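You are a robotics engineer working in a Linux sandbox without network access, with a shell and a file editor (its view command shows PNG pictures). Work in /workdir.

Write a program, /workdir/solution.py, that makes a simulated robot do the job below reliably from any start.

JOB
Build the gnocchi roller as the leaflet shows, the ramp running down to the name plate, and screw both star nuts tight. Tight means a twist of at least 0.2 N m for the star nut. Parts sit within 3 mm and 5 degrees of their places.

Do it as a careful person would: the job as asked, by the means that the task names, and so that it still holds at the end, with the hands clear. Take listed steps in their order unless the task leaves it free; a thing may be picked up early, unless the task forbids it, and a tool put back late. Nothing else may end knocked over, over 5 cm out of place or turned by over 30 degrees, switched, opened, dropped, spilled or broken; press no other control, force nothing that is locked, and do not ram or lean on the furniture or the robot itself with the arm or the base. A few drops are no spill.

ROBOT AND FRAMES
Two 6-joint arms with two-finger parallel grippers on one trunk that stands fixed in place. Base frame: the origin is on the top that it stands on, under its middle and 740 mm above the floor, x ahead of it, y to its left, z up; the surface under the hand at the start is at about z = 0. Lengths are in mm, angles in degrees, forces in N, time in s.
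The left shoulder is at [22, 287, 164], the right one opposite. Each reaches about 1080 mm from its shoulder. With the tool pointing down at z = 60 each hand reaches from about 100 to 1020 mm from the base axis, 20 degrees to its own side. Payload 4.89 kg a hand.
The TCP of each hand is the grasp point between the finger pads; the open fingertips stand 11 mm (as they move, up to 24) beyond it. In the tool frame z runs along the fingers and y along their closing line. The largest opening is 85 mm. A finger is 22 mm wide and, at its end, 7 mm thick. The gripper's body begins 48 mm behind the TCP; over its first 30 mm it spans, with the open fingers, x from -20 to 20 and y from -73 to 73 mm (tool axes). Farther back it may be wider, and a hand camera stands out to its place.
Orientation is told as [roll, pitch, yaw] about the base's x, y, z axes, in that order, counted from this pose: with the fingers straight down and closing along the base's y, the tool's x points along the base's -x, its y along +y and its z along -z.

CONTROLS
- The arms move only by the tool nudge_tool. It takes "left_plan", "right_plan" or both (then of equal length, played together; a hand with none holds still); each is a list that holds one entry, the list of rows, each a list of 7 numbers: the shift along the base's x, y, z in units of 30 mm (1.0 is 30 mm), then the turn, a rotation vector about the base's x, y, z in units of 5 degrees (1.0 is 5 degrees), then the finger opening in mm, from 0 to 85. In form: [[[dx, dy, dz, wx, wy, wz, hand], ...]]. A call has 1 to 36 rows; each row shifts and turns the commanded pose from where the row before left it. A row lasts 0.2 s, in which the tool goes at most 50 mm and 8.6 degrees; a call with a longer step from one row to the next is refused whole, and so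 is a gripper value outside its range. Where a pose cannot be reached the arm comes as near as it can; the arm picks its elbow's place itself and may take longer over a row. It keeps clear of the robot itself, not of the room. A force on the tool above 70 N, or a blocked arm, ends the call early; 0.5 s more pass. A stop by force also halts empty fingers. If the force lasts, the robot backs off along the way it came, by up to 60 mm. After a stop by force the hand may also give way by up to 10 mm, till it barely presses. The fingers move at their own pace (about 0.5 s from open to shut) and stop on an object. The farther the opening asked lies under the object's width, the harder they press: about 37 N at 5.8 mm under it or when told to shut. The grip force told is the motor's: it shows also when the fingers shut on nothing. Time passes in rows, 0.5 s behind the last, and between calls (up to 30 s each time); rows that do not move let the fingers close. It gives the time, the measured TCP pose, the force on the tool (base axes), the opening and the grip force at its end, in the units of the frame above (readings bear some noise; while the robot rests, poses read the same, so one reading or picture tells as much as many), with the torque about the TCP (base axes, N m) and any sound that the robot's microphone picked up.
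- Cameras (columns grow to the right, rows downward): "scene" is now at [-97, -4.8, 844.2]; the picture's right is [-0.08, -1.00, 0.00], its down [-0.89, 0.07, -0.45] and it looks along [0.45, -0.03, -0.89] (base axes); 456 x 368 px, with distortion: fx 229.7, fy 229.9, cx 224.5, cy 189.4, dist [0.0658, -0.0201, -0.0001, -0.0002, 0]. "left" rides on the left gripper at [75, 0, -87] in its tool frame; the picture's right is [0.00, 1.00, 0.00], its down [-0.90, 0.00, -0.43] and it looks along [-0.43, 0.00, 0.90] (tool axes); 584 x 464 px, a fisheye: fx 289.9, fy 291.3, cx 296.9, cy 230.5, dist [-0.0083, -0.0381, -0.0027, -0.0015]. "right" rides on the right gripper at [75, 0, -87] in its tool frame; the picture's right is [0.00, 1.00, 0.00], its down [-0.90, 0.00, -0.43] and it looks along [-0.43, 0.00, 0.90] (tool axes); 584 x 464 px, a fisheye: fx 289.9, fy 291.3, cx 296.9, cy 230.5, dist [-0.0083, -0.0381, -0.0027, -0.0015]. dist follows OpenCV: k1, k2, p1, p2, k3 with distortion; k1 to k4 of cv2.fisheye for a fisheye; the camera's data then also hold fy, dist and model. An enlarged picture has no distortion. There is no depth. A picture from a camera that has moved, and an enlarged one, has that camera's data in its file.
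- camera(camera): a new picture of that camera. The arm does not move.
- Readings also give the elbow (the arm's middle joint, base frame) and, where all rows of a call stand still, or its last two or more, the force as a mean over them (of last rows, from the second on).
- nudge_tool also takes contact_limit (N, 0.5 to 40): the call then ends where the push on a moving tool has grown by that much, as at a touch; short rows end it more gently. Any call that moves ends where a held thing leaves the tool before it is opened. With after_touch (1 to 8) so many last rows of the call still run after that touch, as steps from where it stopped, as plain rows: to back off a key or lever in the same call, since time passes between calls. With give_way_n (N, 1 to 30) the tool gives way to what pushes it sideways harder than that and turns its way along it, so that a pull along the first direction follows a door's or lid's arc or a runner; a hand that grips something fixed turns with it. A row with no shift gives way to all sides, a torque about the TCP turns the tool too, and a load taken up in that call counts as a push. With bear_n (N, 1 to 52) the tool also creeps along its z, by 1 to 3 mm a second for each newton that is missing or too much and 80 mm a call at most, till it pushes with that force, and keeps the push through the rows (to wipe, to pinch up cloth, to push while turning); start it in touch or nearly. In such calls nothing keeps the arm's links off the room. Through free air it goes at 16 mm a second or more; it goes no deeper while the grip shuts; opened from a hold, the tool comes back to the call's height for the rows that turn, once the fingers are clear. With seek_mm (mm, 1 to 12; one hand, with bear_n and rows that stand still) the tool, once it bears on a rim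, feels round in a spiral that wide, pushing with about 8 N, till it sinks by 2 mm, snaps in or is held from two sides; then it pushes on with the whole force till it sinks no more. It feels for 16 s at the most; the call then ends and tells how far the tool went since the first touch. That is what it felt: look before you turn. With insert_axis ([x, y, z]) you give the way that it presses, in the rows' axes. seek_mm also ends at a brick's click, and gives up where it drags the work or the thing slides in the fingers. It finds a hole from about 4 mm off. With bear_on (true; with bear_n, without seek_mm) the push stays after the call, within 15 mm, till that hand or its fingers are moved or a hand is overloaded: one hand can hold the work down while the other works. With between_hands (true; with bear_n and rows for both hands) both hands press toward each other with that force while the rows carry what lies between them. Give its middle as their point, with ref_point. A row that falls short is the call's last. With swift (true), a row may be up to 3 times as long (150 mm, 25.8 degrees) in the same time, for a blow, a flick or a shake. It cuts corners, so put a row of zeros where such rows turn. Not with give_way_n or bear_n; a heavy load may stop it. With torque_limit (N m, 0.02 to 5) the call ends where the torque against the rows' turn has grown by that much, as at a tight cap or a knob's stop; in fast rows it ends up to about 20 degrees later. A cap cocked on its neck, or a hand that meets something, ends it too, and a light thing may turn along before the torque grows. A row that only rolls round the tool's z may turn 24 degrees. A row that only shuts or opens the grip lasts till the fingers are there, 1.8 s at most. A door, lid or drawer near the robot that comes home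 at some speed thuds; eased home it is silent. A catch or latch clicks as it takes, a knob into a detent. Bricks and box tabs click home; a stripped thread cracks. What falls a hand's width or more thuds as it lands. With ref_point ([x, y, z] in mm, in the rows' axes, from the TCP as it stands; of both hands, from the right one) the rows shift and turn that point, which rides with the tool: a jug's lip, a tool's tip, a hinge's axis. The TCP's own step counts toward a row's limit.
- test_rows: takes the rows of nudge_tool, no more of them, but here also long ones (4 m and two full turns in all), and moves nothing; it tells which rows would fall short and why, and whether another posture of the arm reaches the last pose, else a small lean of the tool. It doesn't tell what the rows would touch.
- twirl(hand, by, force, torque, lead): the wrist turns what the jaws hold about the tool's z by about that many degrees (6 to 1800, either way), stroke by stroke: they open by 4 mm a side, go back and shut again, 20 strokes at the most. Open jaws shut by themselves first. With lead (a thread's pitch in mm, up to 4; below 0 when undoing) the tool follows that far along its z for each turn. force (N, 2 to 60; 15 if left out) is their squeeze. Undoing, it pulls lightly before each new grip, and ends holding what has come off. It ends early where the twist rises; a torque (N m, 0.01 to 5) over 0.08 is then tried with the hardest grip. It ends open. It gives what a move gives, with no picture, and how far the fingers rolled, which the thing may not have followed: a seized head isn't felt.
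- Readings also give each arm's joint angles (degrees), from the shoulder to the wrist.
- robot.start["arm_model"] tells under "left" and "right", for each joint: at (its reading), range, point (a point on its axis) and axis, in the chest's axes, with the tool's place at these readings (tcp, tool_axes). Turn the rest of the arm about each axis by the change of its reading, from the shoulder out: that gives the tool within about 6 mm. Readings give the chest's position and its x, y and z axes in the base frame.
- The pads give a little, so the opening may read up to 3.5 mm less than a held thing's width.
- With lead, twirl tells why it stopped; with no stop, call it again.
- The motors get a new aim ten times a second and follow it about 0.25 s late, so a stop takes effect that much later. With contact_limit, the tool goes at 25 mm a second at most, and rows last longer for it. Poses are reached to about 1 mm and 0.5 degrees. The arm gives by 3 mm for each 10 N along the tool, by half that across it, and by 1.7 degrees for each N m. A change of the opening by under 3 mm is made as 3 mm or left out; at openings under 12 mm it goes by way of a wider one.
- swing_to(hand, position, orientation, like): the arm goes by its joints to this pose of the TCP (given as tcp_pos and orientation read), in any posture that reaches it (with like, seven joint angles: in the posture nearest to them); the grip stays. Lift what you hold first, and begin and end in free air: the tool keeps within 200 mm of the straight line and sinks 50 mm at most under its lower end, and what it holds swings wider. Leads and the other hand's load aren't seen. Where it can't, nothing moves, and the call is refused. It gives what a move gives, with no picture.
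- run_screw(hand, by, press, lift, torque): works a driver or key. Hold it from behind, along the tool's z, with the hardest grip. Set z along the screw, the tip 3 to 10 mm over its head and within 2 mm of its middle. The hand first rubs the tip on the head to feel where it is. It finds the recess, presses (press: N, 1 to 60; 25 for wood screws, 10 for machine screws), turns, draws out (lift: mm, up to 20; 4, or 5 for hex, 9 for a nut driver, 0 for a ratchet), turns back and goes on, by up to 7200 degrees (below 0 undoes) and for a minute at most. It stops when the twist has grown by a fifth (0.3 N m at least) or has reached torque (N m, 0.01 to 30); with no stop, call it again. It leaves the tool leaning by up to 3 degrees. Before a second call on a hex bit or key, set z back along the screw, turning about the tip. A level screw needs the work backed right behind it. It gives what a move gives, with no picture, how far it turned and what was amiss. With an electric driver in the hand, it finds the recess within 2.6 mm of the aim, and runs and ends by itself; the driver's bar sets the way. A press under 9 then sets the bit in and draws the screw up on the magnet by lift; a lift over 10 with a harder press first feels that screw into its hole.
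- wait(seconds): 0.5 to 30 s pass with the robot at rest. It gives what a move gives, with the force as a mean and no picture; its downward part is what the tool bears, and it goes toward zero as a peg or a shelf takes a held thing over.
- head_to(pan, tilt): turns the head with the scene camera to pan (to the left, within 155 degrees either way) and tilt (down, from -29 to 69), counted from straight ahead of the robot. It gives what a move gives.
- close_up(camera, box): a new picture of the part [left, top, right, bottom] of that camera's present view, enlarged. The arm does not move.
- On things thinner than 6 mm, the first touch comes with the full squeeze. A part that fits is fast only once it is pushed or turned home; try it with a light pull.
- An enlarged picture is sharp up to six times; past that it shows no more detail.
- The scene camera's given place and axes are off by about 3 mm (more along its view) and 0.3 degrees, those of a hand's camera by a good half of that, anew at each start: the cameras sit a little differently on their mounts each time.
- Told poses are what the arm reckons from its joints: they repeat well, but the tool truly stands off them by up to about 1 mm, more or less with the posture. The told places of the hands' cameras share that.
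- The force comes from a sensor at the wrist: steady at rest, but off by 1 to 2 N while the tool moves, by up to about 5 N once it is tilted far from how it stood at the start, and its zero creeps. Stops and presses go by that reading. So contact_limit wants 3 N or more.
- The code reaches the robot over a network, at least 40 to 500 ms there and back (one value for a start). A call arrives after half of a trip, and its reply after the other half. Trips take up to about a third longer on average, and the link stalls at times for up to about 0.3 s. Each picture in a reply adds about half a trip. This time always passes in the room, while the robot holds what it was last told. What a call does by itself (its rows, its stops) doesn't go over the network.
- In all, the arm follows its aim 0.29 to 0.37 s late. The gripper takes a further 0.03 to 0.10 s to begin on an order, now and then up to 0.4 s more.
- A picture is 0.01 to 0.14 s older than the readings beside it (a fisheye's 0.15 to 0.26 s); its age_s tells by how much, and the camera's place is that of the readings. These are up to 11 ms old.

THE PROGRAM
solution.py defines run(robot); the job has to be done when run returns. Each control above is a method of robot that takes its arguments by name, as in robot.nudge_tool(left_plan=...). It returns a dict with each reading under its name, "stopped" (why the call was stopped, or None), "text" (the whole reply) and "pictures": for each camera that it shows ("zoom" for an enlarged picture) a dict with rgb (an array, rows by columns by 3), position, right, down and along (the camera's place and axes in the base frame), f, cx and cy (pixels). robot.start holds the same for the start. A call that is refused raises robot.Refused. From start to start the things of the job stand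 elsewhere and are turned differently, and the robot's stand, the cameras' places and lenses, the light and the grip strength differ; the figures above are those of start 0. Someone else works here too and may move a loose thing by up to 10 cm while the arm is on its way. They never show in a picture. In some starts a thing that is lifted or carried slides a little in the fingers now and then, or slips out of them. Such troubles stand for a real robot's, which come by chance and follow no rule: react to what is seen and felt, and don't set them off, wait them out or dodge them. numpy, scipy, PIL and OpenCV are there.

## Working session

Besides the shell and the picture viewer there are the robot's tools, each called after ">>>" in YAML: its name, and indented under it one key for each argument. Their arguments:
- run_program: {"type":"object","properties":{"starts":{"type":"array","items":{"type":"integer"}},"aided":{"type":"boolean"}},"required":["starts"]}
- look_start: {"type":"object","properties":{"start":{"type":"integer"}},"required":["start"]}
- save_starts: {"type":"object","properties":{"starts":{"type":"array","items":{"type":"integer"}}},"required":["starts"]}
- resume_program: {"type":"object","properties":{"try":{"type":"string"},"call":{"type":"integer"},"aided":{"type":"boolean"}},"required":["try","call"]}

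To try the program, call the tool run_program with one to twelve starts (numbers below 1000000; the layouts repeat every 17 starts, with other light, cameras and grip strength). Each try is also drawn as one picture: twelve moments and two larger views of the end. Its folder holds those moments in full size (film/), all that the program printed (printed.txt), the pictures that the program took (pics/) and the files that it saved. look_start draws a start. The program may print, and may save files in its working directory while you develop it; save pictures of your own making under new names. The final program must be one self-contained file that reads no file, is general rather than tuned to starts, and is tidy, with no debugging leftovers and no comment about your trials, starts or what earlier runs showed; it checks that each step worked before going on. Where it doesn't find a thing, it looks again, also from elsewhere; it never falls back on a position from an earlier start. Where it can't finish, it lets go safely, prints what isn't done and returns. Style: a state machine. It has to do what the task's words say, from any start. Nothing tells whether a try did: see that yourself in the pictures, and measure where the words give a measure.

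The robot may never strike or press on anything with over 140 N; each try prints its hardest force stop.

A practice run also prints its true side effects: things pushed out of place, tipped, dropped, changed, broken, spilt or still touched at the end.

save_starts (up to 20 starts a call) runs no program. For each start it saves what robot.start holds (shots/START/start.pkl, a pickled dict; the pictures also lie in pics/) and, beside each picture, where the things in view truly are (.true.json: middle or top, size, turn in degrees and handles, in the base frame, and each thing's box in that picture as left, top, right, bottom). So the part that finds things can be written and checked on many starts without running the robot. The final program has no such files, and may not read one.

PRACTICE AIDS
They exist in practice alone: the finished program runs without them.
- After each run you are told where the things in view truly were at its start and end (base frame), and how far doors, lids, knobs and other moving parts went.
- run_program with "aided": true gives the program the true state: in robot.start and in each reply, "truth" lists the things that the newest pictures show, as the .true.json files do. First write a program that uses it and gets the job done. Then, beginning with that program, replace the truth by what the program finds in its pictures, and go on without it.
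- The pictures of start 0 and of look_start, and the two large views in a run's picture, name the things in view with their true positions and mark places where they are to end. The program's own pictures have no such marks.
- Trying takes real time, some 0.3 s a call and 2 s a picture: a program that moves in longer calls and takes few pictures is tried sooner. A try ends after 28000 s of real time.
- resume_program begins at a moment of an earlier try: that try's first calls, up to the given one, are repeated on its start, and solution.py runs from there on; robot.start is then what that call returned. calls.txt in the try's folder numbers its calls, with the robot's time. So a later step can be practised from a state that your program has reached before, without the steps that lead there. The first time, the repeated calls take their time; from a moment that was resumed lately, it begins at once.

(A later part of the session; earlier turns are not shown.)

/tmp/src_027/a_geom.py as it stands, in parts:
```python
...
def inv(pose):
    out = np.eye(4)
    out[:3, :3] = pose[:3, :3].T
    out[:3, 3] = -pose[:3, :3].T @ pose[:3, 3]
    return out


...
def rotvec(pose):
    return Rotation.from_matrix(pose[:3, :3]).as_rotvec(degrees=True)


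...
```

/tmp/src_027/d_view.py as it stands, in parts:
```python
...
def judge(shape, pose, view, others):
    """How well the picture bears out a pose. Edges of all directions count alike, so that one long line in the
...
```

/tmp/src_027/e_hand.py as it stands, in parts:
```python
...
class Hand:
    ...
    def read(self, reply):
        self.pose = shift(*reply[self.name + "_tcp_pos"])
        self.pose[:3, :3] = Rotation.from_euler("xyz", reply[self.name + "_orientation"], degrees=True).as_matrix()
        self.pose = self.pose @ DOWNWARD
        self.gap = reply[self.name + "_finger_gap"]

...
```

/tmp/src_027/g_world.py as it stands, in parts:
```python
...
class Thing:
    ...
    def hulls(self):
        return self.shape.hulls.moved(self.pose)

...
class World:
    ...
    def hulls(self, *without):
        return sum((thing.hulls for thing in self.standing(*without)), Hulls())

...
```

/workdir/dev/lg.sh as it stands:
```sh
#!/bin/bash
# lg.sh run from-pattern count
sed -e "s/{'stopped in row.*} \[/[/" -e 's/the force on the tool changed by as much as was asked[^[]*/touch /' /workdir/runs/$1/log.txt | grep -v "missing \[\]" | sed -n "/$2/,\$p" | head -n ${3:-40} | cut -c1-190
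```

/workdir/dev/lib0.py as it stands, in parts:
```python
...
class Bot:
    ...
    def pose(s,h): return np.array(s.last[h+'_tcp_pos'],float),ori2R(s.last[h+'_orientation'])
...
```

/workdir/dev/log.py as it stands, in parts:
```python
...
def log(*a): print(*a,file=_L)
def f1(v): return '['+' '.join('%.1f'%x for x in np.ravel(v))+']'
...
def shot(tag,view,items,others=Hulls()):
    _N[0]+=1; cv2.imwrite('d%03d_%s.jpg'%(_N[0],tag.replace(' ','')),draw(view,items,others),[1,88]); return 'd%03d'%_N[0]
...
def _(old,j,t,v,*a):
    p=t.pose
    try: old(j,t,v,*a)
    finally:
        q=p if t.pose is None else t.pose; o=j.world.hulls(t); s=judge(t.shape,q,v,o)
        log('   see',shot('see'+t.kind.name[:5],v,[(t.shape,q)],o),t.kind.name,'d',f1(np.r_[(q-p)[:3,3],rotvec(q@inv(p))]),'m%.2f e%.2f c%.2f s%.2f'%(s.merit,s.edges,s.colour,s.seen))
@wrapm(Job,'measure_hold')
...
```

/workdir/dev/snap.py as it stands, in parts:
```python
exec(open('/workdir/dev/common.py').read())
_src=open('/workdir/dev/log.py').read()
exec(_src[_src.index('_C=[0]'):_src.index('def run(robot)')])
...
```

>>> run_program:
  starts: [20,22,24,25,26,28,30,32]

```text
start 20: the program ran to its end; ended at 1433 s after 379 calls; force stops 0; side effects: noqui side1 on the floor; picture: runs/027_start20/film.png
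truly, at the start (base frame, mm): gnocchi roller base middle [433.0, 53.0, 61.0], turned 91.0 degrees; ridged ramp middle [390.0, -180.0, 28.0], turned -90.0 degrees; side frame middle [380.0, -325.0, 59.0], turned 90.0 degrees; side frame middle [380.0, -255.0, 59.0], turned 90.0 degrees; plain roller middle [428.0, 223.0, 34.0], turned 174.0 degrees; crank roller middle [472.0, 311.0, 30.0], turned 174.0 degrees; hopper middle [522.0, -313.0, 33.0], turned 166.0 degrees; dough pusher middle [563.0, 211.0, 46.0], turned 84.0 degrees; star nut middle [549.0, -114.0, 11.0], turned 34.0 degrees; star nut middle [567.0, 354.0, 37.0], turned 84.0 degrees; side frame board middle [450.0, -250.0, 19.0], turned 90.0 degrees; roller board middle [475.0, 288.0, 10.0], turned 84.0 degrees; gnocchi roller leaflet middle [170.0, -7.0, 133.0], turned 89.0 degrees
truly, at the end (base frame, mm): gnocchi roller base middle [433.0, 53.0, 61.0], turned 91.0 degrees; ridged ramp middle [453.0, 53.0, 32.0], turned 93.0 degrees; side frame middle [419.0, 3.0, 63.0], turned -89.0 degrees; side frame middle [2416.0, -184.0, -732.0], turned -90.0 degrees; plain roller middle [428.0, 223.0, 34.0], turned 174.0 degrees; crank roller middle [472.0, 311.0, 30.0], turned 174.0 degrees; hopper middle [522.0, -313.0, 33.0], turned 166.0 degrees; dough pusher middle [563.0, 211.0, 46.0], turned 84.0 degrees; star nut middle [549.0, -114.0, 11.0], turned 34.0 degrees; star nut middle [567.0, 354.0, 37.0], turned 84.0 degrees
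Setback in CARRY: dropped on purpose
The ramp is in place.
Setback in CARRY: dropped on purpose
The first side frame is in place.
Setback in CARRY: dropped on purpose
Not done: second side frame, plain roller, crank roller, hopper, first star nut, second star nut, dough pusher

start 22: the program ran to its end; ended at 1463 s after 695 calls; force stops 0; side effects: none; picture: runs/027_start22/film.png
truly, at the start (base frame, mm): gnocchi roller base middle [430.0, 20.0, 61.0], turned 90.0 degrees; ridged ramp middle [392.0, -182.0, 28.0], turned -91.0 degrees; side frame middle [379.0, -327.0, 59.0], turned 89.0 degrees; side frame middle [381.0, -257.0, 59.0], turned 89.0 degrees; plain roller middle [410.0, 220.0, 34.0], turned 180.0 degrees; crank roller middle [445.0, 312.0, 30.0], turned -180.0 degrees; hopper middle [559.0, -241.0, 33.0], turned -96.0 degrees; dough pusher middle [462.0, 151.0, 30.0], turned -171.0 degrees; star nut middle [586.0, -107.0, 11.0], turned -162.0 degrees; star nut middle [535.0, 365.0, 37.0], turned 90.0 degrees; side frame board middle [451.0, -253.0, 19.0], turned 89.0 degrees; roller board middle [450.0, 290.0, 10.0], turned 90.0 degrees; gnocchi roller leaflet middle [179.0, -5.0, 133.0], turned 89.0 degrees
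truly, at the end (base frame, mm): gnocchi roller base middle [430.0, 20.0, 61.0], turned 90.0 degrees; ridged ramp middle [449.0, 20.0, 32.0], turned 90.0 degrees; side frame middle [415.0, -29.0, 63.0], turned 91.0 degrees; side frame middle [414.0, 68.0, 63.0], turned -90.0 degrees; plain roller middle [396.0, 20.0, 85.0], turned -90.0 degrees; crank roller middle [437.0, 46.0, 68.0], turned 90.0 degrees; hopper middle [415.0, 19.0, 122.0], turned -90.0 degrees; dough pusher middle [414.0, 19.0, 141.0], turned -90.0 degrees; star nut middle [415.0, 69.0, 131.0], turned -171.0 degrees; star nut middle [415.0, -29.0, 131.0], turned 16.0 degrees
The ramp is in place.
Setback in CARRY: dropped on purpose
Setback in CARRY: stopped in row 10 (left hand): the held thing left the tool; the commanded pose is now the measured one
The first side frame does not sit right.
The first side frame is in place.
Setback in CARRY: dropped on purpose
The second side frame is in place.
Setback in CARRY: dropped on purpose
The plain roller is in place.
The crank roller is in place.
The hopper is in place.
The first star nut is in place.
Setback in CARRY: stopped in row 21 (left hand): the held thing left the tool; the commanded pose is now the measured one
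The second star nut is in place.
The dough pusher is in place.
The gnocchi roller is built.

start 24: the program ran to its end; ended at 2190 s after 721 calls; force stops 0; side effects: none; picture: runs/027_start24/film.png
truly, at the start (base frame, mm): gnocchi roller base middle [432.0, 30.0, 61.0], turned 91.0 degrees; ridged ramp middle [390.0, -180.0, 28.0], turned -90.0 degrees; side frame middle [380.0, -325.0, 59.0], turned 90.0 degrees; side frame middle [380.0, -255.0, 59.0], turned 90.0 degrees; plain roller middle [426.0, 224.0, 34.0], turned -180.0 degrees; crank roller middle [461.0, 316.0, 30.0], turned -180.0 degrees; hopper middle [567.0, -315.0, 33.0], turned -177.0 degrees; dough pusher middle [530.0, 140.0, 20.0], turned -16.0 degrees; star nut middle [531.0, -144.0, 29.0], turned 158.0 degrees; star nut middle [551.0, 369.0, 37.0], turned 90.0 degrees; side frame board middle [450.0, -250.0, 19.0], turned 90.0 degrees; roller board middle [466.0, 294.0, 10.0], turned 90.0 degrees; gnocchi roller leaflet middle [183.0, -21.0, 133.0], turned 95.0 degrees
truly, at the end (base frame, mm): gnocchi roller base middle [432.0, 30.0, 61.0], turned 92.0 degrees; ridged ramp middle [452.0, 30.0, 32.0], turned 92.0 degrees; side frame middle [416.0, 78.0, 63.0], turned 92.0 degrees; side frame middle [419.0, -19.0, 63.0], turned 92.0 degrees; plain roller middle [399.0, 29.0, 85.0], turned 92.0 degrees; crank roller middle [439.0, 55.0, 68.0], turned 92.0 degrees; hopper middle [418.0, 29.0, 122.0], turned -89.0 degrees; dough pusher middle [418.0, 29.0, 141.0], turned -89.0 degrees; star nut middle [418.0, -19.0, 131.0], turned -171.0 degrees; star nut middle [416.0, 79.0, 131.0], turned 18.0 degrees
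Setback in CARRY: dropped on purpose
The ramp is in place.
The first side frame is in place.
Setback in CARRY: dropped on purpose
The second side frame is in place.
The plain roller is in place.
The crank roller is in place.
The hopper is in place.
Setback in CARRY: dropped on purpose
The first star nut is in place.
The second star nut is in place.
The dough pusher is in place.
The gnocchi roller is built.

start 25: the program crashed; ended at 1413 s after 585 calls; force stops 0; side effects: noqui pusher on the floor; picture: runs/027_start25/film.png
truly, at the start (base frame, mm): gnocchi roller base middle [430.0, 20.0, 61.0], turned 90.0 degrees; ridged ramp middle [390.0, -180.0, 28.0], turned -90.0 degrees; side frame middle [380.0, -325.0, 59.0], turned 90.0 degrees; side frame middle [380.0, -255.0, 59.0], turned 90.0 degrees; plain roller middle [449.0, 228.0, 34.0], turned -179.0 degrees; crank roller middle [482.0, 321.0, 30.0], turned -179.0 degrees; hopper middle [504.0, -330.0, 33.0], turned 138.0 degrees; dough pusher middle [558.0, 151.0, 30.0], turned 0.0 degrees; star nut middle [573.0, -112.0, 11.0], turned 83.0 degrees; star nut middle [421.0, 181.0, 21.0], turned -87.0 degrees; side frame board middle [450.0, -250.0, 19.0], turned 90.0 degrees; gnocchi roller leaflet middle [184.0, -45.0, 133.0], turned 87.0 degrees; roller board middle [488.0, 299.0, 10.0], turned 91.0 degrees
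truly, at the end (base frame, mm): gnocchi roller base middle [430.0, 20.0, 61.0], turned 90.0 degrees; ridged ramp middle [449.0, 20.0, 32.0], turned 90.0 degrees; side frame middle [415.0, 69.0, 63.0], turned 90.0 degrees; side frame middle [415.0, -29.0, 63.0], turned 90.0 degrees; plain roller middle [397.0, 19.0, 85.0], turned 90.0 degrees; crank roller middle [436.0, 46.0, 68.0], turned 90.0 degrees; hopper middle [414.0, 21.0, 122.0], turned 90.0 degrees; dough pusher middle [841.0, -678.0, -720.0], turned 95.0 degrees; star nut middle [415.0, -29.0, 131.0], turned 64.0 degrees; star nut middle [414.0, 69.0, 131.0], turned 126.0 degrees; gnocchi roller leaflet middle [184.0, -45.0, 133.0], turned 87.0 degrees; side frame board middle [450.0, -250.0, 19.0], turned 90.0 degrees; roller board middle [488.0, 299.0, 10.0], turned 91.0 degrees
Setback in CARRY: dropped on purpose
The ramp is in place.
The first side frame is in place.
The second side frame is in place.
The plain roller is in place.
The crank roller is in place.
Setback in CARRY: stopped in row 7 (left hand): the held thing left the tool; the commanded pose is now the measured one
The hopper is in place.
The first star nut is in place.
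The second star nut is in place.
Setback in CARRY: dropped on purpose
Traceback (most recent call last):
  File "solution.py", line 2578, in _
    try: old(j,t,v,*a)
         ~~~^^^^^^^^^^
  File "solution.py", line 2010, in expect
    raise Setback(f"the {thing.kind.name} is not where it was")
<run_path>.Setback: the dough pusher is not where it was

During handling of the above exception, another exception occurred:

Traceback (most recent call last):
  File "solution.py", line 2553, in run
    Job(Counting(robot,robot.start)).run()
    ~~~~~~~~~~~~~~~~~~~~~~~~~~~~~~~~~~~~^^
  File "solution.py", line 1935, in run
    state = getattr(self, state.value)()
  File "solution.py", line 2492, in <lambda>
    old=getattr(cls,name); setattr(cls,name,lambda self,*a,**k: f(old,self,*a,**k))
                                                                ~^^^^^^^^^^^^^^^^^
  File "solution.py", line 2509, in _
    try: return old(j)
                ~~~^^^
  File "solution.py", line 2282, in approach
    self.examine(70 if high else 35)
    ~~~~~~~~~~~~^^^^^^^^^^^^^^^^^^^^
  File "solution.py", line 2024, in examine
    self.expect(part, view)
    ~~~~~~~~~~~^^^^^^^^^^^^
  File "solution.py", line 2492, in <lambda>
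    old=getattr(cls,name); setattr(cls,name,lambda self,*a,**k: f(old,self,*a,**k))
                                                                ~^^^^^^^^^^^^^^^^^
  File "solution.py", line 2580, in _
    o=j.world.hulls(t); s=judge(t.shape,t.pose,v,o)
                          ~~~~~^^^^^^^^^^^^^^^^^^^^
  File "solution.py", line 844, in judge
    eye = apply(inv(pose), view.eye)
                ~~~^^^^^^
  File "solution.py", line 54, in inv
    out[:3, :3] = pose[:3, :3].T
                  ~~~~^^^^^^^^
TypeError: 'NoneType' object is not subscriptable

start 26: the program crashed; ended at 1110 s after 532 calls; force stops 0; side effects: none; picture: runs/027_start26/film.png
truly, at the start (base frame, mm): gnocchi roller base middle [325.0, 0.0, 61.0], turned 135.0 degrees; ridged ramp middle [438.0, -170.0, 28.0], turned -45.0 degrees; side frame middle [534.0, -279.0, 59.0], turned 135.0 degrees; side frame middle [484.0, -230.0, 59.0], turned 135.0 degrees; plain roller middle [130.0, 116.0, 34.0], turned -148.0 degrees; crank roller middle [110.0, 213.0, 30.0], turned -148.0 degrees; hopper middle [624.0, -107.0, 33.0], turned -154.0 degrees; dough pusher middle [184.0, 69.0, 30.0], turned 3.0 degrees; star nut middle [535.0, -61.0, 37.0], turned 135.0 degrees; star nut middle [158.0, 306.0, 37.0], turned 122.0 degrees; gnocchi roller leaflet middle [155.0, -237.0, 133.0], turned 130.0 degrees; side frame board middle [530.0, -177.0, 19.0], turned 135.0 degrees
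truly, at the end (base frame, mm): gnocchi roller base middle [325.0, 0.0, 61.0], turned 135.0 degrees; ridged ramp middle [339.0, 13.0, 32.0], turned 135.0 degrees; side frame middle [280.0, 23.0, 63.0], turned 135.0 degrees; side frame middle [349.0, -45.0, 63.0], turned 134.0 degrees; plain roller middle [302.0, -24.0, 85.0], turned 135.0 degrees; crank roller middle [312.0, 23.0, 68.0], turned 135.0 degrees; hopper middle [371.0, -52.0, 118.0], turned 136.0 degrees; dough pusher middle [184.0, 69.0, 30.0], turned 3.0 degrees; star nut middle [535.0, -61.0, 37.0], turned 135.0 degrees; star nut middle [158.0, 306.0, 37.0], turned 122.0 degrees; side frame board middle [530.0, -177.0, 19.0], turned 135.0 degrees; gnocchi roller leaflet middle [155.0, -237.0, 133.0], turned 130.0 degrees
Setback in CARRY: dropped on purpose
The ramp is in place.
Setback in CARRY: dropped on purpose
The first side frame is in place.
Setback in CARRY: dropped on purpose
The second side frame is in place.
The plain roller is in place.
Setback in CARRY: dropped on purpose
The crank roller is in place.
Setback in CARRY: dropped on purpose
Setback in DRAG: the fingers did not meet the part
Traceback (most recent call last):
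  File "solution.py", line 2578, in _
    try: old(j,t,v,*a)
         ~~~^^^^^^^^^^
  File "solution.py", line 2010, in expect
    raise Setback(f"the {thing.kind.name} is not where it was")
<run_path>.Setback: the hopper is not where it was

During handling of the above exception, another exception occurred:

Traceback (most recent call last):
  File "solution.py", line 2553, in run
    Job(Counting(robot,robot.start)).run()
    ~~~~~~~~~~~~~~~~~~~~~~~~~~~~~~~~~~~~^^
  File "solution.py", line 1935, in run
    state = getattr(self, state.value)()
  File "solution.py", line 2492, in <lambda>
    old=getattr(cls,name); setattr(cls,name,lambda self,*a,**k: f(old,self,*a,**k))
                                                                ~^^^^^^^^^^^^^^^^^
  File "solution.py", line 2509, in _
    try: return old(j)
                ~~~^^^
  File "solution.py", line 2244, in inspect
    self.examine(60)
    ~~~~~~~~~~~~^^^^
  File "solution.py", line 2024, in examine
    self.expect(part, view)
    ~~~~~~~~~~~^^^^^^^^^^^^
  File "solution.py", line 2492, in <lambda>
    old=getattr(cls,name); setattr(cls,name,lambda self,*a,**k: f(old,self,*a,**k))
                                                                ~^^^^^^^^^^^^^^^^^
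  File "solution.py", line 2580, in _
    o=j.world.hulls(t); s=judge(t.shape,t.pose,v,o)
                          ~~~~~^^^^^^^^^^^^^^^^^^^^
  File "solution.py", line 844, in judge
    eye = apply(inv(pose), view.eye)
                ~~~^^^^^^
  File "solution.py", line 54, in inv
    out[:3, :3] = pose[:3, :3].T
                  ~~~~^^^^^^^^
TypeError: 'NoneType' object is not subscriptable

start 28: the program ran to its end; ended at 1350 s after 572 calls; force stops 0; side effects: none; picture: runs/027_start28/film.png
truly, at the start (base frame, mm): gnocchi roller base middle [468.0, 37.0, 61.0], turned 81.0 degrees; ridged ramp middle [390.0, -180.0, 28.0], turned -90.0 degrees; side frame middle [380.0, -325.0, 59.0], turned 90.0 degrees; side frame middle [380.0, -255.0, 59.0], turned 90.0 degrees; plain roller middle [413.0, 219.0, 34.0], turned 178.0 degrees; crank roller middle [451.0, 309.0, 30.0], turned 178.0 degrees; hopper middle [521.0, -296.0, 33.0], turned 34.0 degrees; dough pusher middle [545.0, 179.0, 46.0], turned 62.0 degrees; star nut middle [558.0, -182.0, 29.0], turned 32.0 degrees; star nut middle [544.0, 359.0, 37.0], turned 88.0 degrees; side frame board middle [450.0, -250.0, 19.0], turned 90.0 degrees; roller board middle [456.0, 287.0, 10.0], turned 88.0 degrees
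truly, at the end (base frame, mm): gnocchi roller base middle [468.0, 38.0, 61.0], turned 81.0 degrees; ridged ramp middle [487.0, 34.0, 32.0], turned 81.0 degrees; side frame middle [461.0, 89.0, 63.0], turned 81.0 degrees; side frame middle [445.0, -9.0, 63.0], turned 81.0 degrees; plain roller middle [435.0, 41.0, 85.0], turned -99.0 degrees; crank roller middle [479.0, 62.0, 68.0], turned 81.0 degrees; hopper middle [454.0, 40.0, 122.0], turned 81.0 degrees; dough pusher middle [453.0, 40.0, 141.0], turned 81.0 degrees; star nut middle [461.0, 88.0, 131.0], turned -124.0 degrees; star nut middle [445.0, -8.0, 131.0], turned 5.0 degrees
Setback in CARRY: dropped on purpose
The ramp is in place.
The first side frame is in place.
The second side frame is in place.
Setback in CARRY: dropped on purpose
The plain roller is in place.
The crank roller is in place.
Setback in CARRY: dropped on purpose
The hopper is in place.
The first star nut is in place.
The second star nut is in place.
Setback in CARRY: dropped on purpose
The dough pusher is in place.
The gnocchi roller is built.

start 30: the program crashed; ended at 1687 s after 691 calls; force stops 0; side effects: noqui pusher on the floor; picture: runs/027_start30/film.png
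truly, at the start (base frame, mm): gnocchi roller base middle [353.0, -15.0, 61.0], turned 138.0 degrees; ridged ramp middle [474.0, -205.0, 28.0], turned -45.0 degrees; side frame middle [569.0, -314.0, 59.0], turned 135.0 degrees; side frame middle [520.0, -265.0, 59.0], turned 135.0 degrees; plain roller middle [225.0, 89.0, 34.0], turned -127.0 degrees; crank roller middle [171.0, 171.0, 30.0], turned -127.0 degrees; hopper middle [651.0, -177.0, 33.0], turned 135.0 degrees; dough pusher middle [326.0, 163.0, 46.0], turned 54.0 degrees; star nut middle [573.0, -193.0, 29.0], turned 150.0 degrees; star nut middle [183.0, 275.0, 37.0], turned 143.0 degrees; gnocchi roller leaflet middle [179.0, -257.0, 133.0], turned 131.0 degrees; side frame board middle [566.0, -212.0, 19.0], turned 135.0 degrees
truly, at the end (base frame, mm): gnocchi roller base middle [353.0, -15.0, 61.0], turned 138.0 degrees; ridged ramp middle [366.0, 0.0, 32.0], turned 139.0 degrees; side frame middle [306.0, 7.0, 63.0], turned 138.0 degrees; side frame middle [379.0, -58.0, 63.0], turned 138.0 degrees; plain roller middle [330.0, -39.0, 85.0], turned -42.0 degrees; crank roller middle [336.0, 4.0, 67.0], turned 138.0 degrees; hopper middle [343.0, -26.0, 122.0], turned 138.0 degrees; dough pusher middle [1089.0, -445.0, -715.0], turned -4.0 degrees; star nut middle [306.0, 7.0, 131.0], turned 102.0 degrees; star nut middle [379.0, -59.0, 131.0], turned 2.0 degrees; side frame board middle [566.0, -212.0, 19.0], turned 135.0 degrees; roller board middle [192.0, 163.0, 10.0], turned 143.0 degrees; gnocchi roller leaflet middle [179.0, -257.0, 133.0], turned 131.0 degrees
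The ramp is in place.
The first side frame is in place.
The second side frame is in place.
Setback in CARRY: dropped on purpose
The plain roller is in place.
The crank roller is in place.
Setback in CARRY: dropped on purpose
The hopper does not sit right.
The hopper is in place.
Setback in GRASP: the fingers did not get round the part: the arm fell short
The first star nut is in place.
Setback in CARRY: dropped on purpose
The second star nut is in place.
Setback in CARRY: dropped on purpose
Traceback (most recent call last):
  File "solution.py", line 2578, in _
    try: old(j,t,v,*a)
         ~~~^^^^^^^^^^
  File "solution.py", line 2010, in expect
    raise Setback(f"the {thing.kind.name} is not where it was")
<run_path>.Setback: the dough pusher is not where it was

During handling of the above exception, another exception occurred:

Traceback (most recent call last):
  File "solution.py", line 2553, in run
    Job(Counting(robot,robot.start)).run()
    ~~~~~~~~~~~~~~~~~~~~~~~~~~~~~~~~~~~~^^
  File "solution.py", line 1935, in run
    state = getattr(self, state.value)()
  File "solution.py", line 2492, in <lambda>
    old=getattr(cls,name); setattr(cls,name,lambda self,*a,**k: f(old,self,*a,**k))
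                                                                ~^^^^^^^^^^^^^^^^^
  File "solution.py", line 2509, in _
    try: return old(j)
                ~~~^^^
  File "solution.py", line 2282, in approach
    self.examine(70 if high else 35)
    ~~~~~~~~~~~~^^^^^^^^^^^^^^^^^^^^
  File "solution.py", line 2024, in examine
    self.expect(part, view)
    ~~~~~~~~~~~^^^^^^^^^^^^
  File "solution.py", line 2492, in <lambda>
    old=getattr(cls,name); setattr(cls,name,lambda self,*a,**k: f(old,self,*a,**k))
                                                                ~^^^^^^^^^^^^^^^^^
  File "solution.py", line 2580, in _
    o=j.world.hulls(t); s=judge(t.shape,t.pose,v,o)
                          ~~~~~^^^^^^^^^^^^^^^^^^^^
  File "solution.py", line 844, in judge
    eye = apply(inv(pose), view.eye)
                ~~~^^^^^^
  File "solution.py", line 54, in inv
    out[:3, :3] = pose[:3, :3].T
                  ~~~~^^^^^^^^
TypeError: 'NoneType' object is not subscriptable

start 32: the program ran to its end; ended at 1659 s after 629 calls; force stops 0; side effects: none; picture: runs/027_start32/film.png
truly, at the start (base frame, mm): gnocchi roller base middle [430.0, 20.0, 61.0], turned 90.0 degrees; ridged ramp middle [393.0, -183.0, 28.0], turned -91.0 degrees; side frame middle [379.0, -328.0, 59.0], turned 89.0 degrees; side frame middle [381.0, -258.0, 59.0], turned 89.0 degrees; plain roller middle [373.0, 230.0, 34.0], turned 177.0 degrees; crank roller middle [412.0, 321.0, 30.0], turned 177.0 degrees; hopper middle [508.0, -327.0, 33.0], turned -100.0 degrees; dough pusher middle [422.0, 161.0, 30.0], turned 149.0 degrees; star nut middle [544.0, -169.0, 28.0], turned 100.0 degrees; star nut middle [560.0, 150.0, 12.0], turned -19.0 degrees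; side frame board middle [451.0, -255.0, 19.0], turned 89.0 degrees; roller board middle [416.0, 298.0, 10.0], turned 87.0 degrees; gnocchi roller leaflet middle [170.0, -62.0, 133.0], turned 92.0 degrees
truly, at the end (base frame, mm): gnocchi roller base middle [430.0, 20.0, 61.0], turned 90.0 degrees; ridged ramp middle [450.0, 20.0, 32.0], turned 90.0 degrees; side frame middle [414.0, 69.0, 63.0], turned 91.0 degrees; side frame middle [415.0, -29.0, 63.0], turned 90.0 degrees; plain roller middle [396.0, 20.0, 85.0], turned 91.0 degrees; crank roller middle [436.0, 46.0, 68.0], turned 90.0 degrees; hopper middle [415.0, 20.0, 122.0], turned -90.0 degrees; dough pusher middle [414.0, 20.0, 141.0], turned -90.0 degrees; star nut middle [414.0, 69.0, 131.0], turned 8.0 degrees; star nut middle [415.0, -29.0, 131.0], turned 8.0 degrees
The ramp is in place.
The first side frame is in place.
The second side frame is in place.
The plain roller is in place.
Setback in GRASP: the fingers did not get round the part: stopped in row 4 (left hand): the force on the tool changed by as much as was asked; the commanded pose now lies on the row's line, as far along as the tool got
Setback in CARRY: dropped on purpose
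The crank roller is in place.
Setback in CARRY: dropped on purpose
The hopper does not sit right.
The hopper is in place.
The first star nut is in place.
The second star nut is in place.
Setback in CARRY: dropped on purpose
The dough pusher is in place.
The gnocchi roller is built.
```

```bash
cd /workdir && grep -H DROP runs/027*/log.txt | cut -c6-120; dev/lg.sh 027_start26 "DROP hopper" 60; python3 - <<'EOF'
s=open('/workdir/dev/log.py').read()
s=s.replace("""        o=j.world.hulls(t); s=judge(t.shape,t.pose,v,o)
        log('   see',shot('see'+t.kind.name[:5],v,[(t.shape,t.pose)],o),t.kind.name,'d',f1(np.r_[(t.pose-p)[:3,3],rotvec(t.pose@inv(p))]),""","""        q=p if t.pose is None else t.pose; o=j.world.hulls(t); s=judge(t.shape,q,v,o)
        log('   see',shot('see'+t.kind.name[:5],v,[(t.shape,q)],o),t.kind.name,'d',f1(np.r_[(q-p)[:3,3],rotvec(q@inv(p))]),""")
open('/workdir/dev/log.py','w').write(s)
EOF
grep -c "q=p if" dev/log.py
```

```text
027_start20/log.txt:    DROP ramp row 32 of 43 [435.8 -2.3 189.1]
027_start20/log.txt:    DROP first side frame row 12 of 15 [416.7 -20.6 226.6]
027_start20/log.txt:    DROP second side frame row 22 of 26 [419.6 91.0 233.4]
027_start22/log.txt:    DROP first side frame row 8 of 14 [405.4 -97.3 167.1]
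027_start22/log.txt:    DROP second side frame row 16 of 24 [413.6 -9.7 238.1]
027_start22/log.txt:    DROP plain roller row 17 of 22 [399.5 53.4 182.4]
027_start24/log.txt:    DROP ramp row 21 of 43 [420.2 -81.3 188.9]
027_start24/log.txt:    DROP second side frame row 17 of 21 [411.5 31.1 224.6]
027_start24/log.txt:    DROP first star nut row 13 of 22 [464.2 118.0 193.7]
027_start25/log.txt:    DROP ramp row 15 of 41 [412.5 -112.6 177.6]
027_start25/log.txt:    DROP dough pusher row 17 of 21 [430.8 36.5 229.3]
027_start26/log.txt:    DROP ramp row 19 of 41 [395.4 -87.0 189.0]
027_start26/log.txt:    DROP first side frame row 12 of 17 [394.4 -103.9 226.5]
027_start26/log.txt:    DROP second side frame row 5 of 15 [383.8 -122.3 184.5]
027_start26/log.txt:    DROP crank roller row 3 of 26 [150.1 186.3 85.1]
027_start26/log.txt:    DROP hopper row 14 of 17 [334.4 -22.2 181.5]
027_start28/log.txt:    DROP ramp row 19 of 41 [435.4 -84.6 177.7]
027_start28/log.txt:    DROP plain roller row 20 of 21 [435.3 43.0 180.8]
027_start28/log.txt:    DROP hopper row 8 of 16 [410.7 177.1 181.4]
027_start28/log.txt:    DROP dough pusher row 8 of 23 [453.1 -110.0 176.3]
027_start30/log.txt:    DROP plain roller row 5 of 24 [240.8 70.3 163.6]
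027_start30/log.txt:    DROP hopper row 17 of 19 [344.4 -25.6 182.3]
027_start30/log.txt:    DROP second star nut row 11 of 18 [415.6 -37.7 232.8]
027_start30/log.txt:    DROP dough pusher row 13 of 23 [314.8 63.8 228.4]
027_start32/log.txt:    DROP crank roller row 25 of 28 [446.7 44.9 182.9]
027_start32/log.txt:    DROP hopper row 20 of 21 [415.2 26.7 179.4]
027_start32/log.txt:    DROP dough pusher row 12 of 16 [418.0 67.9 229.6]
    DROP hopper row 14 of 17 [334.4 -22.2 181.5]
RECOVER t=800 cpu=250 wall=22:56:29 call~465 hopper
SURVEY t=805 cpu=250 wall=22:56:33 call~467 hopper
   note hopper [449.5 -85.6 28.4] tilt111 yaw-141 m0.51 moved 247
CHOOSE t=810 cpu=382 wall=23:02:01 call~477 hopper
INSPECT t=810 cpu=386 wall=23:02:05 call~477 hopper
   see d082 hopper d [-27.6 12.1 40.6 -46.4 60.9 -10.0] m0.63 e0.52 c0.89 s1.00
MAKE_ROOM t=910 cpu=644 wall=23:13:05 call~485 hopper
DRAG t=910 cpu=644 wall=23:13:05 call~485 hopper
  SETBACK the fingers did not meet the part
RECOVER t=928 cpu=646 wall=23:13:24 call~489 hopper
SURVEY t=933 cpu=647 wall=23:13:28 call~491 hopper
   note hopper [411.4 -61.9 69.2] tilt98 yaw8 m0.51 moved 17
CHOOSE t=937 cpu=649 wall=23:13:39 call~501 hopper
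INSPECT t=937 cpu=654 wall=23:13:48 call~501 hopper
   see d084 hopper d [12.2 9.2 -0.4 -35.8 -4.3 82.3] m0.66 e0.57 c0.87 s0.98
MAKE_ROOM t=1014 cpu=869 wall=23:23:15 call~509 hopper
DRAG t=1014 cpu=869 wall=23:23:15 call~509 hopper
    ! nudge_tool row 23 (left hand): touch  [403.2 -54.3 151.9] F [1.2 0.6 1.1] T [-0.16, 0.07, 0.0] gap 0.0
    feel short by [-0.4 -0.3 6.6]
SURVEY t=1039 cpu=870 wall=23:23:39 call~515 hopper
   note hopper [449.0 -84.0 28.9] tilt107 yaw-133 m0.50 moved 185
CHOOSE t=1044 cpu=980 wall=23:26:39 call~525 hopper
INSPECT t=1044 cpu=984 wall=23:26:46 call~525 hopper
Traceback (most recent call last):
  File "solution.py", line 2578, in _
    try: old(j,t,v,*a)
         ~~~^^^^^^^^^^
  File "solution.py", line 2010, in expect
    raise Setback(f"the {thing.kind.name} is not where it was")
<run_path>.Setback: the hopper is not where it was

During handling of the above exception, another exception occurred:

Traceback (most recent call last):
  File "solution.py", line 2509, in _
    try: return old(j)
                ~~~^^^
  File "solution.py", line 2244, in inspect
    self.examine(60)
    ~~~~~~~~~~~~^^^^
  File "solution.py", line 2024, in examine
    self.expect(part, view)
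    ~~~~~~~~~~~^^^^^^^^^^^^
  File "solution.py", line 2492, in <lambda>
    old=getattr(cls,name); setattr(cls,name,lambda self,*a,**k: f(old,self,*a,**k))
                                                                ~^^^^^^^^^^^^^^^^^
  File "solution.py", line 2580, in _
    o=j.world.hulls(t); s=judge(t.shape,t.pose,v,o)
                          ~~~~~^^^^^^^^^^^^^^^^^^^^
  File "solution.py", line 844, in judge
    eye = apply(inv(pose), view.eye)
                ~~~^^^^^^
  File "solution.py", line 54, in inv
    out[:3, :3] = pose[:3, :3].T
                  ~~~~^^^^^^^^
TypeError: 'NoneType' object is not subscriptable

1
```

```bash
cd /workdir && dev/lg.sh 027_start25 "DROP dough" 30;  dev/lg.sh 027_start30 "DROP dough" 20; dev/lg.sh 027_start20 "DROP second" 40 | grep -v missing
```

```text
    DROP dough pusher row 17 of 21 [430.8 36.5 229.3]
    ! nudge_tool  {'heard': 'thud'} [430.9 36.5 229.3] F [0.7 -0.5 -0.6] T [0.06, 0.12, -0.02] gap 30.0
RECOVER t=1199 cpu=205 wall=23:05:28 call~540 dough pusher
SURVEY t=1203 cpu=205 wall=23:05:31 call~542 dough pusher
   note dough pusher [568.3 167.5 44.7] tilt132 yaw180 m0.17 
   d102 missing ['dough pusher']
FIND t=1207 cpu=320 wall=23:10:13 call~552 dough pusher
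   note dough pusher [66.3 -191.9 28.7] tilt80 yaw-95 m0.18 
   d103 missing ['dough pusher']
   note dough pusher [687.4 121.6 9.2] tilt73 yaw-91 m0.19 
   d104 missing ['dough pusher']
   note dough pusher [431.2 617.1 61.1] tilt170 yaw-90 m0.36 
   d105 missing ['dough pusher']
   note dough pusher [474.8 23.4 49.2] tilt0 yaw-0 m0.56 
CHOOSE t=1349 cpu=501 wall=23:19:14 call~577 dough pusher
  plan MOUNT left c3.2 w 39.6 open 58 58 lean 0>0 from [474.8 23.4 49.2] tilt0 yaw-0 to [414.1 21.2 109.6] tilt0 yaw90
APPROACH t=1349 cpu=502 wall=23:19:34 call~579 dough pusher
Traceback (most recent call last):
  File "solution.py", line 2578, in _
    try: old(j,t,v,*a)
         ~~~^^^^^^^^^^
  File "solution.py", line 2010, in expect
    raise Setback(f"the {thing.kind.name} is not where it was")
<run_path>.Setback: the dough pusher is not where it was

During handling of the above exception, another exception occurred:

Traceback (most recent call last):
  File "solution.py", line 2509, in _
    try: return old(j)
RECOVER t=1495 cpu=458 wall=23:21:50 call~645 dough pusher
SURVEY t=1500 cpu=458 wall=23:21:54 call~647 dough pusher
   note dough pusher [305.2 193.2 76.2] tilt176 yaw142 m0.19 
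   d126 missing ['dough pusher']
FIND t=1504 cpu=549 wall=23:24:30 call~657 dough pusher
   note dough pusher [402.2 -215.3 16.5] tilt0 yaw136 m0.45 
   d127 missing ['dough pusher']
   d128 missing ['dough pusher']
   note dough pusher [373.1 41.3 56.5] tilt0 yaw49 m0.40 
   d129 missing ['dough pusher']
   note dough pusher [390.4 13.9 73.8] tilt17 yaw-132 m0.61 
CHOOSE t=1621 cpu=686 wall=23:29:44 call~683 dough pusher
  plan MOUNT left c3.4 w 39.6 open 58 58 lean 17>0 from [390.4 13.9 73.8] tilt17 yaw-132 to [343.4 -26.3 109.9] tilt0 yaw138
APPROACH t=1621 cpu=686 wall=23:30:03 call~685 dough pusher
Traceback (most recent call last):
  File "solution.py", line 2578, in _
    try: old(j,t,v,*a)
         ~~~^^^^^^^^^^
  File "solution.py", line 2010, in expect
    DROP second side frame row 22 of 26 [419.6 91.0 233.4]
RECOVER t=521 cpu=131 wall=22:46:55 call~236 second side frame
SURVEY t=527 cpu=132 wall=22:46:58 call~238 second side frame
   note side frame [402.4 -31.6 105.0] tilt177 yaw-89 m0.26 
FIND t=531 cpu=330 wall=22:56:39 call~248 second side frame
   note side frame [411.6 -299.5 16.6] tilt0 yaw134 m0.19 
   note side frame [413.9 -234.8 17.5] tilt0 yaw126 m0.19 
   note side frame [-44.5 -258.4 85.6] tilt176 yaw104 m0.17 
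   note side frame [359.3 -335.5 14.7] tilt0 yaw90 m0.15 
   note side frame [359.0 -265.4 16.0] tilt0 yaw91 m0.14 
   note side frame [699.2 -215.7 45.1] tilt95 yaw92 m0.69 
CHOOSE t=612 cpu=433 wall=23:01:57 call~261 second side frame
CHOOSE t=638 cpu=435 wall=23:02:16 call~264 second side frame
  plan LAY right c61.6 w 16 open 34 34 lean 5>5 from [699.2 -215.7 45.1] tilt95 yaw92 to [393.7 -227.0 60.8] tilt95 yaw150
APPROACH t=638 cpu=438 wall=23:02:21 call~266 second side frame
   see d040 side frame d [205.5 10.6 40.1 -0.8 85.1 -2.9] m0.67 e0.77 c0.45 s0.57
CHOOSE t=647 cpu=527 wall=23:05:59 call~272 second side frame
CHOOSE t=707 cpu=529 wall=23:06:22 call~275 second side frame
  plan LAY right c66.5 w 16 open 34 34 lean 45>40 from [904.7 -205.1 85.2] tilt179 yaw90 to [436.0 -153.7 60.8] tilt95 yaw150
APPROACH t=707 cpu=532 wall=23:06:31 call~277 second side frame
   see d041 side frame d [-13.2 9.1 5.4 -0.5 1.7 0.0] m0.79 e0.79 c0.81 s1.00
CHOOSE t=716 cpu=603 wall=23:09:54 call~279 second side frame
CHOOSE t=754 cpu=606 wall=23:10:24 call~282 second side frame
  plan LAY right c67.1 w 16 open 34 34 lean 43>40 from [891.5 -196.0 90.6] tilt178 yaw90 to [436.0 -153.7 60.8] tilt95 yaw150
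APPROACH t=754 cpu=608 wall=23:10:31 call~284 second side frame
   see d042 side frame d [-12.4 7.6 4.8 -0.6 0.2 -1.1] m0.76 e0.75 c0.79 s1.00
CHOOSE t=763 cpu=677 wall=23:13:11 call~286 second side frame
CHOOSE t=801 cpu=679 wall=23:13:40 call~289 second side frame
  plan LAY right c70.5 w 16 open 34 34 lean 28>55 from [879.1 -188.3 95.5] tilt177 yaw89 to [305.0 17.4 44.8] tilt95 yaw-180
APPROACH t=801 cpu=682 wall=23:13:46 call~291 second side frame
   see d043 side frame d [24.2 -0.7 -63.5 84.2 31.0 -37.0] m0.74 e0.69 c0.88 s1.00
CHOOSE t=810 cpu=746 wall=23:16:57 call~293 second side frame
  plan LAY right c63.7 w 16 open 34 34 lean 51>25 from [903.4 -189.0 32.0] tilt92 yaw2 to [393.7 -227.0 60.8] tilt95 yaw-30
APPROACH t=810 cpu=748 wall=23:17:19 call~295 second side frame
   see d044 side frame d [-82.5 153.4 54.3 -86.0 34.4 -35.0] m0.54 e0.61 c0.38 s0.59
CHOOSE t=846 cpu=818 wall=23:20:33 call~301 second side frame
  plan LAY right c65.3 w 16 open 34 34 lean 57>25 from [820.9 -35.6 86.3] tilt177 yaw1 to [393.7 -227.0 60.8] tilt95 yaw150
```

```bash
cd /workdir && cat dev/mk.sh && dev/mk.sh && wc -l solution.py src/*.py && awk 'length>120' solution.py | head && grep -n -i "stress\|dbg\|debug\|truth\|open(" solution.py | head -20
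```

```text
#!/bin/bash
# mk.sh [extra files...] : solution.py = src/* + extras
cd /workdir && cat src/*.py "$@" > solution.py && python3 -m py_compile solution.py && wc -l solution.py
2469 solution.py
  2469 solution.py
   306 src/a_geom.py
   124 src/b_shapes.py
   130 src/c_arm.py
   330 src/d_view.py
   140 src/e_hand.py
   187 src/f_kinds.py
   340 src/g_world.py
   325 src/h_plan.py
   587 src/i_job.py
  4938 total
```

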